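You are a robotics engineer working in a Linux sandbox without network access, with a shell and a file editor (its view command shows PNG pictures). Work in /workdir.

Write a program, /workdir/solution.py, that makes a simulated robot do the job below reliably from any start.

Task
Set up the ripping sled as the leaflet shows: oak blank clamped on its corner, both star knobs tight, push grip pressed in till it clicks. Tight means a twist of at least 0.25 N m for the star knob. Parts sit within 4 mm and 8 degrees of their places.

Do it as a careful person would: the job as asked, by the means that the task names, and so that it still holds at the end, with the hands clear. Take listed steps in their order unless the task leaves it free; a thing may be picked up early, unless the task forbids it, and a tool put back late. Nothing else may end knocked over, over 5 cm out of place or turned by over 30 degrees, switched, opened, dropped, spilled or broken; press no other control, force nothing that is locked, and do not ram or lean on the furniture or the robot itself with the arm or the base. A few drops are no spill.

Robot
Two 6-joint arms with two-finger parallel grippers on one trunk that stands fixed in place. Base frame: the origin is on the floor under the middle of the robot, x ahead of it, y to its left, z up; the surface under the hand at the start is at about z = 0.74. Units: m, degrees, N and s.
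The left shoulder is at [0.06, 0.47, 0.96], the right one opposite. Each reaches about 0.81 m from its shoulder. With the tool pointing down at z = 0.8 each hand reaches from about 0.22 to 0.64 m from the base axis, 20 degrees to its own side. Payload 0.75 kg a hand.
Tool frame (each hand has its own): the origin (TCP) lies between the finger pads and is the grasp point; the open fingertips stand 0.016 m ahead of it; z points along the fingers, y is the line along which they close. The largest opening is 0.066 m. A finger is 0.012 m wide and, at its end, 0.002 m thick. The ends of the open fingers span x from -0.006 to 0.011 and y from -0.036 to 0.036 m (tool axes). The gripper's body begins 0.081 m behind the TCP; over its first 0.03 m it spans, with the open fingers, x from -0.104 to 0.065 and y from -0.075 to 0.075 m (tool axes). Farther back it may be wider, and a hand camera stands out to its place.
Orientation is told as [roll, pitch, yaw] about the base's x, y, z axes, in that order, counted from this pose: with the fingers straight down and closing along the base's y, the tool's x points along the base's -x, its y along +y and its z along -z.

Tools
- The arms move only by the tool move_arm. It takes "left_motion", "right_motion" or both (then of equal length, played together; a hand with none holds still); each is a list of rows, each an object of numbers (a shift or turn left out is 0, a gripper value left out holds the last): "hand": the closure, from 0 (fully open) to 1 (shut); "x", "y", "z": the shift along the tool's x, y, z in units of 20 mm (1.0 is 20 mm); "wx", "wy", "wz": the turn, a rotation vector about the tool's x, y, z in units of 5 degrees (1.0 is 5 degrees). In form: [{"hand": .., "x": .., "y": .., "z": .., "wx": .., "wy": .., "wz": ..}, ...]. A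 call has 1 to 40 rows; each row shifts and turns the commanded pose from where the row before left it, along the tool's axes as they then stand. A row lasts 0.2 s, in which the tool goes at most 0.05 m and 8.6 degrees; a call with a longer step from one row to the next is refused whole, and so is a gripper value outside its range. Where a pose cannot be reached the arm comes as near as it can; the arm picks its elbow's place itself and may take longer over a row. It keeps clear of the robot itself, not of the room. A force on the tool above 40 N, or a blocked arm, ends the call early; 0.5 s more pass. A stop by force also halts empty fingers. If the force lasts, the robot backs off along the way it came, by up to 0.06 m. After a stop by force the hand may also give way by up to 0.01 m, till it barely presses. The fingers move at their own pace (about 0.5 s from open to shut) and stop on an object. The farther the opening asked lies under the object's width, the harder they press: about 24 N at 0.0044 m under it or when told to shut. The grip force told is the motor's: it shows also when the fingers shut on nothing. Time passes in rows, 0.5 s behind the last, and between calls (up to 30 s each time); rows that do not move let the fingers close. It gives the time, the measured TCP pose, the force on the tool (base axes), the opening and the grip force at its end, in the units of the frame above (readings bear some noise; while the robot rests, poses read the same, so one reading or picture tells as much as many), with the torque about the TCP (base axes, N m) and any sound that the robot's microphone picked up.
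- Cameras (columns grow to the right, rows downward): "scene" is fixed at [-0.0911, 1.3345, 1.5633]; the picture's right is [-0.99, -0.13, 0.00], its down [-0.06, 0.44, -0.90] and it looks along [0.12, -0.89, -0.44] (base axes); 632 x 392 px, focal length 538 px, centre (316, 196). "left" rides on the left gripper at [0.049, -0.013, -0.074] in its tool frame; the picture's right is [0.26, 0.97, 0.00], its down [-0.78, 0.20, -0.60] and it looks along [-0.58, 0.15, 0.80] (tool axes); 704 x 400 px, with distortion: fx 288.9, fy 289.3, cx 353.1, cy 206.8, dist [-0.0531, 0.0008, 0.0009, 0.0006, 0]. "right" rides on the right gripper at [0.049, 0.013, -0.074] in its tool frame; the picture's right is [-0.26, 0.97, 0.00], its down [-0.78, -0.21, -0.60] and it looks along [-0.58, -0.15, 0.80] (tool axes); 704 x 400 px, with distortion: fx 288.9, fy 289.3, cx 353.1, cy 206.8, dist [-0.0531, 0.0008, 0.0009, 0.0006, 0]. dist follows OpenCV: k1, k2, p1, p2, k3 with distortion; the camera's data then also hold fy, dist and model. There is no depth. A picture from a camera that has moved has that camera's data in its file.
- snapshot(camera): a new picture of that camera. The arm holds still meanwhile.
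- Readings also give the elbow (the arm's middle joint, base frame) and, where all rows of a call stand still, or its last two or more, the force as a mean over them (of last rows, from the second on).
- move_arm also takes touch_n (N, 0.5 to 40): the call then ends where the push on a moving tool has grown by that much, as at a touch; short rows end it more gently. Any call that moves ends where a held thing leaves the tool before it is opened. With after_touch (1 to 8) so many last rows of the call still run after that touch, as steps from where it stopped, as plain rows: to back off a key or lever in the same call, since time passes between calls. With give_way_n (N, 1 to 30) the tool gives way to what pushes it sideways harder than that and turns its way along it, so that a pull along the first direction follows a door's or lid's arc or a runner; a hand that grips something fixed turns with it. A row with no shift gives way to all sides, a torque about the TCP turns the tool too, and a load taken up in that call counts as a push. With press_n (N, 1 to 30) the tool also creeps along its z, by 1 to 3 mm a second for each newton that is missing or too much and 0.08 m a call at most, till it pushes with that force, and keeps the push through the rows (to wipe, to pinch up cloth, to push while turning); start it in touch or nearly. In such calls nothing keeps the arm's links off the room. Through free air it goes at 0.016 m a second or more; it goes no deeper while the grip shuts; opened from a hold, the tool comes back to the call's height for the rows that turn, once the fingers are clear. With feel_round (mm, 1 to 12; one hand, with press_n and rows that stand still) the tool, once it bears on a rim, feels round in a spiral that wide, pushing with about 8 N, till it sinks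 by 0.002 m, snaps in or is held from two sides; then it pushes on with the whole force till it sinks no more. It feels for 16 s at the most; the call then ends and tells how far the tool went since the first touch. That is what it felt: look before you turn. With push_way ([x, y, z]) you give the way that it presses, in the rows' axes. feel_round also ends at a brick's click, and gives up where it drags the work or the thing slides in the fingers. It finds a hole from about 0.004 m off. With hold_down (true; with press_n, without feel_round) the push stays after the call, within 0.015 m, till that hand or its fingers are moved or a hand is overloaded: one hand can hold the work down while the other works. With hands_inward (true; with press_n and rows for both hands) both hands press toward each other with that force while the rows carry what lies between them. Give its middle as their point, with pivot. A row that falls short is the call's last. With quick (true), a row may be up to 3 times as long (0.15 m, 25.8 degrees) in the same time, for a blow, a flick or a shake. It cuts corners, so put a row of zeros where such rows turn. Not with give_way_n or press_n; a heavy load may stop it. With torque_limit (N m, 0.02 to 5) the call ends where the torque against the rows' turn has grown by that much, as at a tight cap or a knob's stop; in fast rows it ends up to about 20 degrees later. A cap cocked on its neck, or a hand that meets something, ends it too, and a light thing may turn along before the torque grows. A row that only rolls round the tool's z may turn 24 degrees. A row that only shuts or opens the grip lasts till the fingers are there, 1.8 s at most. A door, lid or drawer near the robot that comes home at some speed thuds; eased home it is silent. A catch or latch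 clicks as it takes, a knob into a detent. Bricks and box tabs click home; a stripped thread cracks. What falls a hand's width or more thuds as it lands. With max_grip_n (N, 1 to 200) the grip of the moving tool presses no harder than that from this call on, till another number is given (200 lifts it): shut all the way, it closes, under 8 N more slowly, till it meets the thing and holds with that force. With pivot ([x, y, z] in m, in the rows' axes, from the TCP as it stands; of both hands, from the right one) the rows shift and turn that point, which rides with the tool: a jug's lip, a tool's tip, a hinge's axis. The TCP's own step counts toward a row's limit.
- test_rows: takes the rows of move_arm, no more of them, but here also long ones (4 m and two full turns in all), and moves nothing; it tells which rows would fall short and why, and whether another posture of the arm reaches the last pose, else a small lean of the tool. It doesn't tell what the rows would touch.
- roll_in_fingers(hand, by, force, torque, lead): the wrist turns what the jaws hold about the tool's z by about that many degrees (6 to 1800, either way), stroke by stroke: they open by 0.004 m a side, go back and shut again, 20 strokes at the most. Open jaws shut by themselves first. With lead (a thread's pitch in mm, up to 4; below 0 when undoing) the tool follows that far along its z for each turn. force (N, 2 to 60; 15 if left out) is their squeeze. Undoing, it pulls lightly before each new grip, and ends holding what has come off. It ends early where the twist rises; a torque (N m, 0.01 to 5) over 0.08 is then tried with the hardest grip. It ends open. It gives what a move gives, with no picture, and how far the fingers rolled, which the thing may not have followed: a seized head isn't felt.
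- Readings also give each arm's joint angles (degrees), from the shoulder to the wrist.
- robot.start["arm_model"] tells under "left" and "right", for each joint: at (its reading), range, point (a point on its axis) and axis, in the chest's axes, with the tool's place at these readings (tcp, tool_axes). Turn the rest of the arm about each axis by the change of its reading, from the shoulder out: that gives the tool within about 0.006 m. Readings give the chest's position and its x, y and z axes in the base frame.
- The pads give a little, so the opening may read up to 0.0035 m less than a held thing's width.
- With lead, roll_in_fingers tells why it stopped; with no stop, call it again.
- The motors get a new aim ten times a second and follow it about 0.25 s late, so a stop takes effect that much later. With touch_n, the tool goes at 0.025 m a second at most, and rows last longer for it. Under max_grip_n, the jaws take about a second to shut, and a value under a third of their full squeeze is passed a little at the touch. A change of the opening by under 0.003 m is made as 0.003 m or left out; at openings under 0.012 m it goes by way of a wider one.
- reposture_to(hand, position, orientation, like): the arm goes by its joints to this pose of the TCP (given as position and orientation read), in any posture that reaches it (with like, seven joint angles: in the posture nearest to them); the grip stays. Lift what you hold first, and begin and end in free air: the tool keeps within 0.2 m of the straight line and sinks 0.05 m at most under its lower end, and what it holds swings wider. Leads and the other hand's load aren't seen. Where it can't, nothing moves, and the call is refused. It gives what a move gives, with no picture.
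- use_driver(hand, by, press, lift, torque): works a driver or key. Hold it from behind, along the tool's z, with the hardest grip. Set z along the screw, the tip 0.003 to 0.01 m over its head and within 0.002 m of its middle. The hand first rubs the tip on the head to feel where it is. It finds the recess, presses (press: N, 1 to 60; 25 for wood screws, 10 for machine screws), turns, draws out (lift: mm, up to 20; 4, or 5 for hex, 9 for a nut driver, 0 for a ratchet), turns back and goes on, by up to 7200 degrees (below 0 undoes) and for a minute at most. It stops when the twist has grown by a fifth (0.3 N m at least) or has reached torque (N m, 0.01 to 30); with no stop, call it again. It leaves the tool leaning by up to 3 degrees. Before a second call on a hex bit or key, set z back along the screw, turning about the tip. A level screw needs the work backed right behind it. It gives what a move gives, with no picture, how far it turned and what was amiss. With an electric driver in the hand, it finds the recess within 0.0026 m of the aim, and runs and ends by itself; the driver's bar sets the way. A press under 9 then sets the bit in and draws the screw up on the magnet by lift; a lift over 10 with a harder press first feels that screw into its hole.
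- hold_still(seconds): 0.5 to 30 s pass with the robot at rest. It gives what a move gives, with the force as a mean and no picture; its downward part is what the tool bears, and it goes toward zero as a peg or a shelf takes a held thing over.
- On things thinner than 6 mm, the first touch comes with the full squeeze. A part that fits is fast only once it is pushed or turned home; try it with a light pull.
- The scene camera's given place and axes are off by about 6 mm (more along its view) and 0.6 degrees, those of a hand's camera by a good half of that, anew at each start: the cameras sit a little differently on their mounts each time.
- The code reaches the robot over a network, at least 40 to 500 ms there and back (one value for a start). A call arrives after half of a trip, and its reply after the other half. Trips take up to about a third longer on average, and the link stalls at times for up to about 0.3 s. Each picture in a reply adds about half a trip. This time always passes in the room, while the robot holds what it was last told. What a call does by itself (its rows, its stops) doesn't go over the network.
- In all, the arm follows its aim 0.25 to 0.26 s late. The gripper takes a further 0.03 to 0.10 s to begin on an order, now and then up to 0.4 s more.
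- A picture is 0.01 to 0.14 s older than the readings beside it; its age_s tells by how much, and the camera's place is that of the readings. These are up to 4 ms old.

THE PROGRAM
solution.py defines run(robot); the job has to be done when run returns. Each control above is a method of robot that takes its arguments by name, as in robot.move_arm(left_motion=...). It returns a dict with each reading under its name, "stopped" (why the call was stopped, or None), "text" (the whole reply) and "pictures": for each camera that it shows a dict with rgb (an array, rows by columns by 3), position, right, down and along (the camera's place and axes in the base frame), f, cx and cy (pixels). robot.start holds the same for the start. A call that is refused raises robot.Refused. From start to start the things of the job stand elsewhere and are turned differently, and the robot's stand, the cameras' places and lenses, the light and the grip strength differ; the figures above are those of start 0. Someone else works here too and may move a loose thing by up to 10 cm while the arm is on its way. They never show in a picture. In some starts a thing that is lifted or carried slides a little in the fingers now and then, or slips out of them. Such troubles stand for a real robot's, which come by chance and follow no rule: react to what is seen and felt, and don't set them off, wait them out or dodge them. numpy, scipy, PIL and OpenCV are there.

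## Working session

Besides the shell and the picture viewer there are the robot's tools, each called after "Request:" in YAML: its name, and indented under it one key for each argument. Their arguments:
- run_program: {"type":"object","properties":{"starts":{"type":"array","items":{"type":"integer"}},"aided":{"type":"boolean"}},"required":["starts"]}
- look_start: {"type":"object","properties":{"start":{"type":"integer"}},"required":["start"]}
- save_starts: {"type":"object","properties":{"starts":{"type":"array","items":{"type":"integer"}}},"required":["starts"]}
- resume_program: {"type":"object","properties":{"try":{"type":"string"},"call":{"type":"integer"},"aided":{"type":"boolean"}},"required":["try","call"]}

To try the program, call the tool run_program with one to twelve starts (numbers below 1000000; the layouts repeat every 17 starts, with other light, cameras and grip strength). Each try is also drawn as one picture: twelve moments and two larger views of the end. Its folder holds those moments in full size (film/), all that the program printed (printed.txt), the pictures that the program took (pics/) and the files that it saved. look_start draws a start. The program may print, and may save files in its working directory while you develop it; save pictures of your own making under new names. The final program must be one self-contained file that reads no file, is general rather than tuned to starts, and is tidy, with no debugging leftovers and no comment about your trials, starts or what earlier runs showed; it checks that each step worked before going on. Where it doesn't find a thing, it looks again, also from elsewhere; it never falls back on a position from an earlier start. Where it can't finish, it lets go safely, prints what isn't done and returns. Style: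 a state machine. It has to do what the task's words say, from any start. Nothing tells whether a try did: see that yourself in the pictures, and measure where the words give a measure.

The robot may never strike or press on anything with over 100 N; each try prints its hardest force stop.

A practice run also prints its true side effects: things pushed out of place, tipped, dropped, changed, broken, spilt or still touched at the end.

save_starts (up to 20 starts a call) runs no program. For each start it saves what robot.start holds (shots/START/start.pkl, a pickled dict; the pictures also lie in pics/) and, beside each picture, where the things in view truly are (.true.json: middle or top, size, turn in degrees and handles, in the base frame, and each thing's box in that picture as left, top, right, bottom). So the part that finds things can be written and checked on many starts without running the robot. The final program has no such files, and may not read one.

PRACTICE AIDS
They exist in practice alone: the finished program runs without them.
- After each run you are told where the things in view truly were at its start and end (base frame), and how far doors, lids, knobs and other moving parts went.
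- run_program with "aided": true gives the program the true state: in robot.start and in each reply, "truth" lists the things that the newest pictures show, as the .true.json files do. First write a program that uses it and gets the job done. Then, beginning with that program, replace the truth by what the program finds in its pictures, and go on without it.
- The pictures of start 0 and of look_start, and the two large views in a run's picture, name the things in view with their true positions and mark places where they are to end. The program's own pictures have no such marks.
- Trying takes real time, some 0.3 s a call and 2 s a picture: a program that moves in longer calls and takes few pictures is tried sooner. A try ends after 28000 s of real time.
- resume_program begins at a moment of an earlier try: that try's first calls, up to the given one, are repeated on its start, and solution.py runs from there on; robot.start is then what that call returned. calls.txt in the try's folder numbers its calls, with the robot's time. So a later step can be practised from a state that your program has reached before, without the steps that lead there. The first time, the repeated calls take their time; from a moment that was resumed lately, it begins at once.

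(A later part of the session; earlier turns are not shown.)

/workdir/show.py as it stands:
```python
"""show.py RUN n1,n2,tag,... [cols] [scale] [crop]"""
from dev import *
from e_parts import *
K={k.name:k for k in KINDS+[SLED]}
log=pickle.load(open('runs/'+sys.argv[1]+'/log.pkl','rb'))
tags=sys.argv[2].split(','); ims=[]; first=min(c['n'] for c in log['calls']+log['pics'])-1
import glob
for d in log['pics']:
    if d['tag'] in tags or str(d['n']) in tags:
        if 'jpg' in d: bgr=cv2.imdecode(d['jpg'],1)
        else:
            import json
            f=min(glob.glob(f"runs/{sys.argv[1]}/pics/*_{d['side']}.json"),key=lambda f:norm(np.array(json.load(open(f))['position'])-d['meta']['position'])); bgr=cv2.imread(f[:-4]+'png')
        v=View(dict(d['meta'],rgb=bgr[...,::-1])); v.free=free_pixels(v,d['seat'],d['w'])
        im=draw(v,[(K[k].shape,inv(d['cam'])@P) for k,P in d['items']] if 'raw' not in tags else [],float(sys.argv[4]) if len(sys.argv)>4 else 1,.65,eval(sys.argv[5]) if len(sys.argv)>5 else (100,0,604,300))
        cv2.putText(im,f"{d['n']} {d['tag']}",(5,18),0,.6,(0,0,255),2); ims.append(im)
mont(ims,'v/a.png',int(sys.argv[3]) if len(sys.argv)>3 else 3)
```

```bash
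cd /workdir && cut -c1-200 runs/014_start7/log.txt | tail -150
```

```text
[228]    SEATED? heel post 0.75 178 [ 0.8 -1.8 -0.4 -0.3  0.2 -0. ]
[228] OK heel post
[228] CHOOSE heel post t 390
[228] PLAN heel post [625.4 -25.9 777.2] right tilt 48 > 48 pad [ 0.  0. 40.] cost 4.38 to [540.4  44.9 747.2]
[228] FETCH heel post t 390
[230]    locate heel post 0.78 216 [ 0.4 -0.2 -1.1  0.2 -0.1  0.1]
[233]    locate heel post 0.72 431 [-0.5  0.6  0.7  0.  -0.1  0.1]
[238]    settled [ 0.   0.4 -0.2] opening 46.00
[239]    grip 20.50 of 22.00 tool moved [ 0.6  1.1 -0.3  0.3  0.3  0. ]
[240] INSERT heel post t 409
[243]    behold heel post 0.74 138 [ 0.1  0.1  0.3  0.4 -0.   0.4] [0.66, 0.66, 0.54, 0.67]
[243]    sled 0.82 81 [ 0.3  0.1  0.3 -0.1 -0.   0. ]
[245]    behold heel post 0.75 139 [ 0.  -0.  -0.1  0.  -0.   0. ] [0.68, 0.68, 0.68, 0.68]
[245]    sled 0.78 74 [-0.1 -0.4 -0.1  0.   0.1  0. ]
[245]    lined up [ 0.3  0.3 -0.5]
[246]    lowered [ 1.2  1.7 12. ] [-0.6 -3.6  2.9]
[247]    pressed [ 2.6  2.4 -0.3] [-0.1  0.7  2.1] stopped in row 3 (right hand): it sank and bears again, or is held from two sides; the commanded pose is now the measured one
[252]    sled 0.62 153 [-0.3  0.6 -0.1 -0.   0.1 -0. ]
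[252]    SEATED? heel post 0.80 185 [ 1.6 -0.6 -0.9  0.   0.1 -0. ]
[252] OK heel post
[252] CHOOSE heel post t 435
[252] PLAN blank [334.1  59.  753.5] left tilt 0 > 45 pad [0. 0. 0.] cost 1.26 to [464.7 -25.4 789.2]
[252] FETCH blank t 435
[255]    locate blank 0.81 232 [ 0.1 -1.5 -1.9  0.1 -0.2 -0.2]
[258]    locate blank 0.76 381 [ 0.2 -6.2 -1.   0.3 -0.2  0.2]
[260]    settled [-0.2  0.   0.9] opening 54.00
[261]    grip 29.40 of 30.00 tool moved [-0.7  0.6  0.8 -0.2  0.2 -0.3]
[262] INSERT blank t 456
[264]    behold blank 0.90 191 [ 1.5  1.1  0.5  0.2 -1.1  0.1] [0.84, 0.57, 0.76, 0.68]
[264]    sled 0.66 34 [ 0.2  0.1  0.3 -0.  -0.   0.1]
[266]    behold blank 0.87 124 [ 0.2  0.   0.1 -0.1 -0.   0. ] [0.78, 0.78, 0.79, 0.67]
[266]    sled 0.66 35 [ 0.   0.6  0.1 -0.   0.   0.2]
[273]    lined up [ 1.1 -0.1  0.9]
[274]    lowered [-1.5  0.5 20.1] [0.1 0.3 1.8]
[275]    further [ 1.  -3.8  9.6] [-3.7  3.4 12.4]
[276]    pressed [ 4.8 -2.6 -2.3] [-1.8  1.3  1.4] stopped in row 3 (left hand): it sank and bears again, or is held from two sides; the commanded pose is now the measured one
[281]    sled 0.70 189 [ 0.5  0.9 -0.1 -0.   0.1 -0. ]
[281]    SEATED? blank 0.83 198 [ 2.1 -2.2 -6.4  0.  -2.5  0.2]
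[281] BAD blank
[281] CHOOSE blank t 485
[281] PLAN clamp bar [540.2 276.8 747.9] left tilt 18 > 18 pad [0.  0.  8.5] cost 1.34 to [507.1  45.5 810.2]
[281] FETCH clamp bar t 485
[283]    locate clamp bar 0.86 252 [ 1.   0.2 -1.9  0.3 -0.1 -0.2]
[286]    locate clamp bar 0.81 491 [ 0.7  0.2 -0.4  0.4 -0.3 -0. ]
[294]    settled [ 2.  -0.   0.2] opening 48.00
[295]    grip 23.40 of 24.00 tool moved [ 0.6 -1.4 -0.1  0.3 -0.1  0.1]
[296] INSERT clamp bar t 506
[298]    behold clamp bar 0.79 184 [ 2.2  0.2 -2.4 -0.3  0.6 -0.1] [0.73, 0.72, 0.7, 0.48]
[298]    sled 0.63 82 [-0.2 -0.4 -0.1  0.   0.   0. ]
[300]    behold clamp bar 0.84 183 [ 0.3 -0.1 -0.4 -0.6  0.2  0.1] [0.78, 0.78, 0.73, 0.78]
[300]    sled 0.65 83 [-0.2 -0.3 -0.2  0.   0.  -0. ]
[307]    lined up [-0.9  0.1 -2.8]
[308]    lowered [ 1.7 -1.3 26.1] [ 4.1 -2.4  4.5]
[309]    pressed [ 1.1  0.2 -0. ] [-1.4  2.7  2.6] stopped in row 3 (left hand): it sank and bears again, or is held from two sides; the commanded pose is now the measured one
[314]    sled 0.69 158 [ 0.3  0.1  0.  -0.   0.1  0. ]
[314]    SEATED? clamp bar 0.90 184 [ 0.3 -0.2 -0.1  0.4  0.5 -0.6]
[314] OK clamp bar
[314] CHOOSE clamp bar t 536
[314] PLAN clamp bar [634.1 201.3 747.3] left tilt 18 ~ 18 pad [17.   0.   8.5] cost 8.38 to [ 360.  -106.   739.2]
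[314] FETCH clamp bar t 536
[316]    locate clamp bar 0.80 235 [-0.   0.2  0.2 -0.   0.   0.2]
[319]    locate clamp bar 0.73 457 [-0.1  0.4 -0.3  0.1  0.1 -0. ]
[322]    settled [-0.2  0.8  0.3] opening 32.00
[323]    grip 23.20 of 24.00 tool moved [ 1.3 -0.8  1.   0.1  0.3  0.2]
[324] SET_DOWN clamp bar t 552
[326]    behold clamp bar 0.84 168 [ 0.8  0.   0.1 -0.5  0.7 -0.5] [0.77, 0.77, 0.74, 0.78]
[328]    set down [-0.7 -1.   0.  -0.1  0.3  0.1] [-3.5  6.4  5.6]
[329]    pressed [-0.8 -1.1  0.  -0.1  0.3  0.1] [-1.7  2.2  4.4]
[332] CHOOSE clamp bar t 565
[332] PLAN clamp bar [ 361.1 -110.8  747.1] right tilt 6 > 6 pad [0.  0.  8.5] cost 0.95 to [507.2 -94.7 810.2]
[332] FETCH clamp bar t 565
[335]    locate clamp bar 0.84 183 [ 0.2 -0.  -0.4  0.   0.  -0.2]
[338]    locate clamp bar 0.70 432 [ 0.6 -0.4 -0.7 -0.7 -0.2 -0. ]
[345]    settled [ 0.9 -0.1  0.2] opening 36.00
[346]    grip 23.50 of 24.00 tool moved [ 0.5  2.   0.3 -0.3  0.5  0.4]
[347] INSERT clamp bar t 589
[349]    behold clamp bar 0.66 192 [ 0.3  0.1 -0.7  1.1  0.7 -0.1] [0.62, 0.62, 0.39, 0.52]
[349]    sled 0.88 46 [-0.5  0.1 -0.1  0.   0.   0. ]
[351]    behold clamp bar 0.68 193 [ 0.3  0.  -0.2  0.  -0.1 -0. ] [0.63, 0.63, 0.4, 0.4]
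[351]    sled 0.57 43 [-0.1 -0.3  0.   0.   0.   0.6]
[356]    lined up [0.4 0.1 0. ]
[357]    lowered [-0.4 -0.7 15.7] [-3.7 -1.5 -0.4]
[358]    further [-0.1 -0.7 -0.7] [1.5 1.4 9.3]
[359]    pressed [-0.2 -0.8 -0.6] [1.3 2.  6.6] None
[364]    sled 0.81 141 [-0.6 -0.3 -0.1 -0.   0.  -0.1]
[364]    SEATED? clamp bar 0.76 175 [-0.3 -0.3 -1.5 -0.2  0.2  0.2]
[364] OK clamp bar
[364] CHOOSE clamp bar t 612
[364] PLAN washer [ 323.8 -310.6  753.1] right tilt 5 > 6 pad [ 0. -0.  3.] cost 0.13 to [506.6 -94.9 826.2]
[364] FETCH washer t 612
[366]    locate washer 0.96 104 [ 0.2  0.1  0.9  1.4 -0.2  0. ]
[369]    locate washer 0.93 208 [ 0.3  0.1 -0.9  0.8 -1.1 -0. ]
[375]    settled [-0.1 -0.1  0.6] opening 48.00
[376]    grip 22.10 of 24.00 tool moved [ 0.1  0.5  0.5 -0.4 -0.3 -0. ]
[377] INSERT washer t 630
[379]    behold washer 0.73 76 [-0.3 -0.1  0.6 -1.2  0.6  0.1] [0.61, 0.61, 0.55, 0.59]
[379]    sled 0.76 61 [ 0.  -0.1 -0.2  0.1  0.   0.1]
[381]    behold washer 0.71 77 [-0.1 -0.1  0.1 -0.6 -0.4  0.1] [0.59, 0.59, 0.54, 0.58]
[381]    sled 0.54 44 [ 0.4  0.   0.   0.   0.  -0. ]
[388]    lined up [1.6 0.  1.3]
[389]    lowered [ 0.8 -0.3  3.2] [-1.6 -1.   0.9]
[390]    further [1.6 0.4 1.4] [-0.5  1.2 10.9]
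[391]    pressed [ 1.  -0.5  1.7] [-3.  -3.   3.9] None
[396]    sled 0.82 139 [-0.3 -0.1 -0.4 -0.1  0.1 -0.1]
[396]    SEATED? washer 0.97 94 [-0.2  0.4  0.1 -0.1 -0.2 -0. ]
[396] OK washer
[396] CHOOSE washer t 653
[396] PLAN washer [ 376.1 -308.8  753.3] right tilt 33 > 36 pad [ 0. -0.  3.] cost 2.73 to [506.4  45.  826.2]
[396] FETCH washer t 653
[398]    locate washer 0.79 104 [-0.3  0.1  0.  -1.8 -6.4 -0.1]
[398] CHOOSE washer t 659
[398] PLAN washer [ 376.4 -309.2  753.3] right tilt 33 > 36 pad [0. 0. 3.] cost 2.98 to [506.4  45.  826.2]
[398] FETCH washer t 659
[400]    locate washer 0.85 104 [ 0.1  0.2  0.4  1.7  3.4 -0. ]
[403]    locate washer 0.82 208 [-0.5  0.2 -0.7  0.1  0.4 -0. ]
[405]    settled [0.1 0.6 0.9] opening 48.00
[406]    grip 22.90 of 24.00 tool moved [-0.2 -1.   1.   0.3 -0.   0. ]
[407] INSERT washer t 676
[409]    behold washer 0.74 72 [-0.7  0.1 -0.5  1.  -0.3 -0.7] [0.62, 0.45, 0.59, 0.6]
[409]    sled 0.62 92 [0.9 0.6 0.2 0.  0.1 0.1]
[411]    behold washer 0.78 72 [ 0.1 -0.  -0.4  0.3 -0.4 -0.2] [0.65, 0.65, 0.63, 0.5]
[411]    sled 0.60 68 [ 0.4  0.2 -0.   0.  -0.   0.1]
[418]    lined up [-0.2 -0.7  1.1]
[419]    lowered [0.5 0.1 5.3] [4.  6.  2.2]
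[420]    further [1.5 1.4 4.7] [-3.1 -1.6 12.2]
[421]    pressed [-0.2 -0.1  5.4] [3.6 8.  5.7] None
[422] INSERT washer t 713
[424]    behold washer 0.71 72 [ 0.1  0.  -0.1 -0.2  0.2  0.2] [0.58, 0.53, 0.44, 0.48]
[424]    sled 0.53 101 [-3.  -3.4 -0.  -0.   0.1  0.4]
[426]    behold washer 0.73 72 [-0.1  0.1  0.2  0.  -0.1 -0. ] [0.6, 0.6, 0.57, 0.58]
[426]    sled 0.49 83 [-3.  -3.8  0.1  0.   0.   0.6]
[433]    lined up [-1.5  3.7  2.5]
[434]    lowered [ 3.8 -3.2  8.9] [2.1 4.3 5.8]
[435]    pressed [ 6.5 -3.9  4.9] [-0.3 -0.4  9. ] None
[436] INSERT washer t 745
[438]    behold washer 0.85 83 [-6.3 -0.  11.9  0.  27.2 -0. ] [0.45, 0.72, 0.56, 0.71]
[438]    sled 0.58 99 [-2.7 -3.5 -0.4 -0.   0.1  0.5]
[440]    behold washer 0.80 83 [ 0.1  0.   0.   0.1  0.1 -0.2] [0.68, 0.72, 0.71, 0.68]
[440]    sled 0.72 30 [ -3.  -11.4   0.2   0.    0.    0.5]
[447]    lined up [0.9 0.1 2.2]
[448]    lowered [-0.9  1.5  5.7] [-2.1 -1.7  6.3]
[449]    further [0.1 3.3 5.3] [-6.4 -7.   9.7]
[450]    pressed [-2.   2.9  5.5] [-0.9 -1.2 11.9] None
[455]    sled 0.59 93 [-3.5 -3.6 -0.1 -0.1  0.1  0.6]
[455]    SEATED? washer 0.31 85 [ 0.5  0.1 -1.7 -0.2 -0.8  0. ]
[455] TROUBLE the washer isn't where it was
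[455] RECOVER washer t 785
[458] CHOOSE washer t 789
[458] FINISH washer t 789
[459] END cpu 68 t 793
```

```bash
cd /workdir && ./py lay.py && ./py show.py 014_start7 behold 4 0.8 && cp v/a.png v/b.png && ./py lay.py; cat dev.py | head -60
```

```text
import sys,pickle,time
sys.path.insert(0,'/workdir/src')
from d_hand import *
from mont import mont
np.set_printoptions(precision=2,suppress=True,linewidth=200)
U6=np.array([MM,MM,MM,DEG,DEG,DEG])
def given(pic):
    R=np.array([pic['right'],pic['down'],pic['along']]).T; u,_,v=np.linalg.svd(R); return frame(u@v,pic['position'])
def readpose(d,h):
    return frame(Rotation.from_euler('xyz',d[h+'_orientation'],degrees=True).as_matrix()@np.diag([-1.,1,-1]),d[h+'_position'])
def draw(view,items,scale=2,gam=0.7,crop=None,mask=False):
    im=(255*(view.rgb[...,::-1]/255.)**gam).astype(np.uint8)
    if mask: im[view.free==0]=im[view.free==0]//2+np.array([60,0,0],np.uint8)
    im=cv2.resize(im,None,fx=scale,fy=scale,interpolation=cv2.INTER_CUBIC)
    for k,(sh,T) in enumerate(items):
        P,_=sh.outlines(inv(T)[:3,3]); C=apply(T,P); uv=view.pixels(C); ok=view.shows(uv)&(C[:,2]>0.02)
        for j,(s2,T2) in enumerate(items):
            if j!=k: Ti=inv(T2); ok[ok]&=~s2.hides(apply(Ti,C[ok]),Ti[:3,3])
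        for u in uv[ok]: cv2.circle(im,tuple(np.rint(((u+.5)*scale-.5)*16).astype(int).tolist()),10,[(0,255,0),(255,255,0),(0,255,255),(255,0,255)][k%4],-1,cv2.LINE_AA,4)
    if crop is not None:
        x0,y0,x1,y1=crop; im=im[max(0,int(y0*scale)):int(y1*scale),max(0,int(x0*scale)):int(x1*scale)]
    return im
def ortho(view,cam,x0,x1,y0,y1,z,res):
    X,Y=np.meshgrid(np.arange(x1,x0,-res),np.arange(y1,y0,-res),indexing='ij'); C=apply(inv(cam),np.stack([X,Y,X*0+z],-1)); uv=view.pixels(C)
    ok=view.shows(uv)&(C[...,2]>.02)&(np.hypot(C[...,0],C[...,1])<1.8*C[...,2])
    return cv2.remap(view.rgb,uv.astype(np.float32),None,cv2.INTER_CUBIC)*ok[...,None],ok
def views_of(D):
    out=[]
    for d in D['views']:
        v=View(d['pic']); v.free=free_pixels(v,d['seat'],d['w']); out.append((v,d['cam']))
    return out
```

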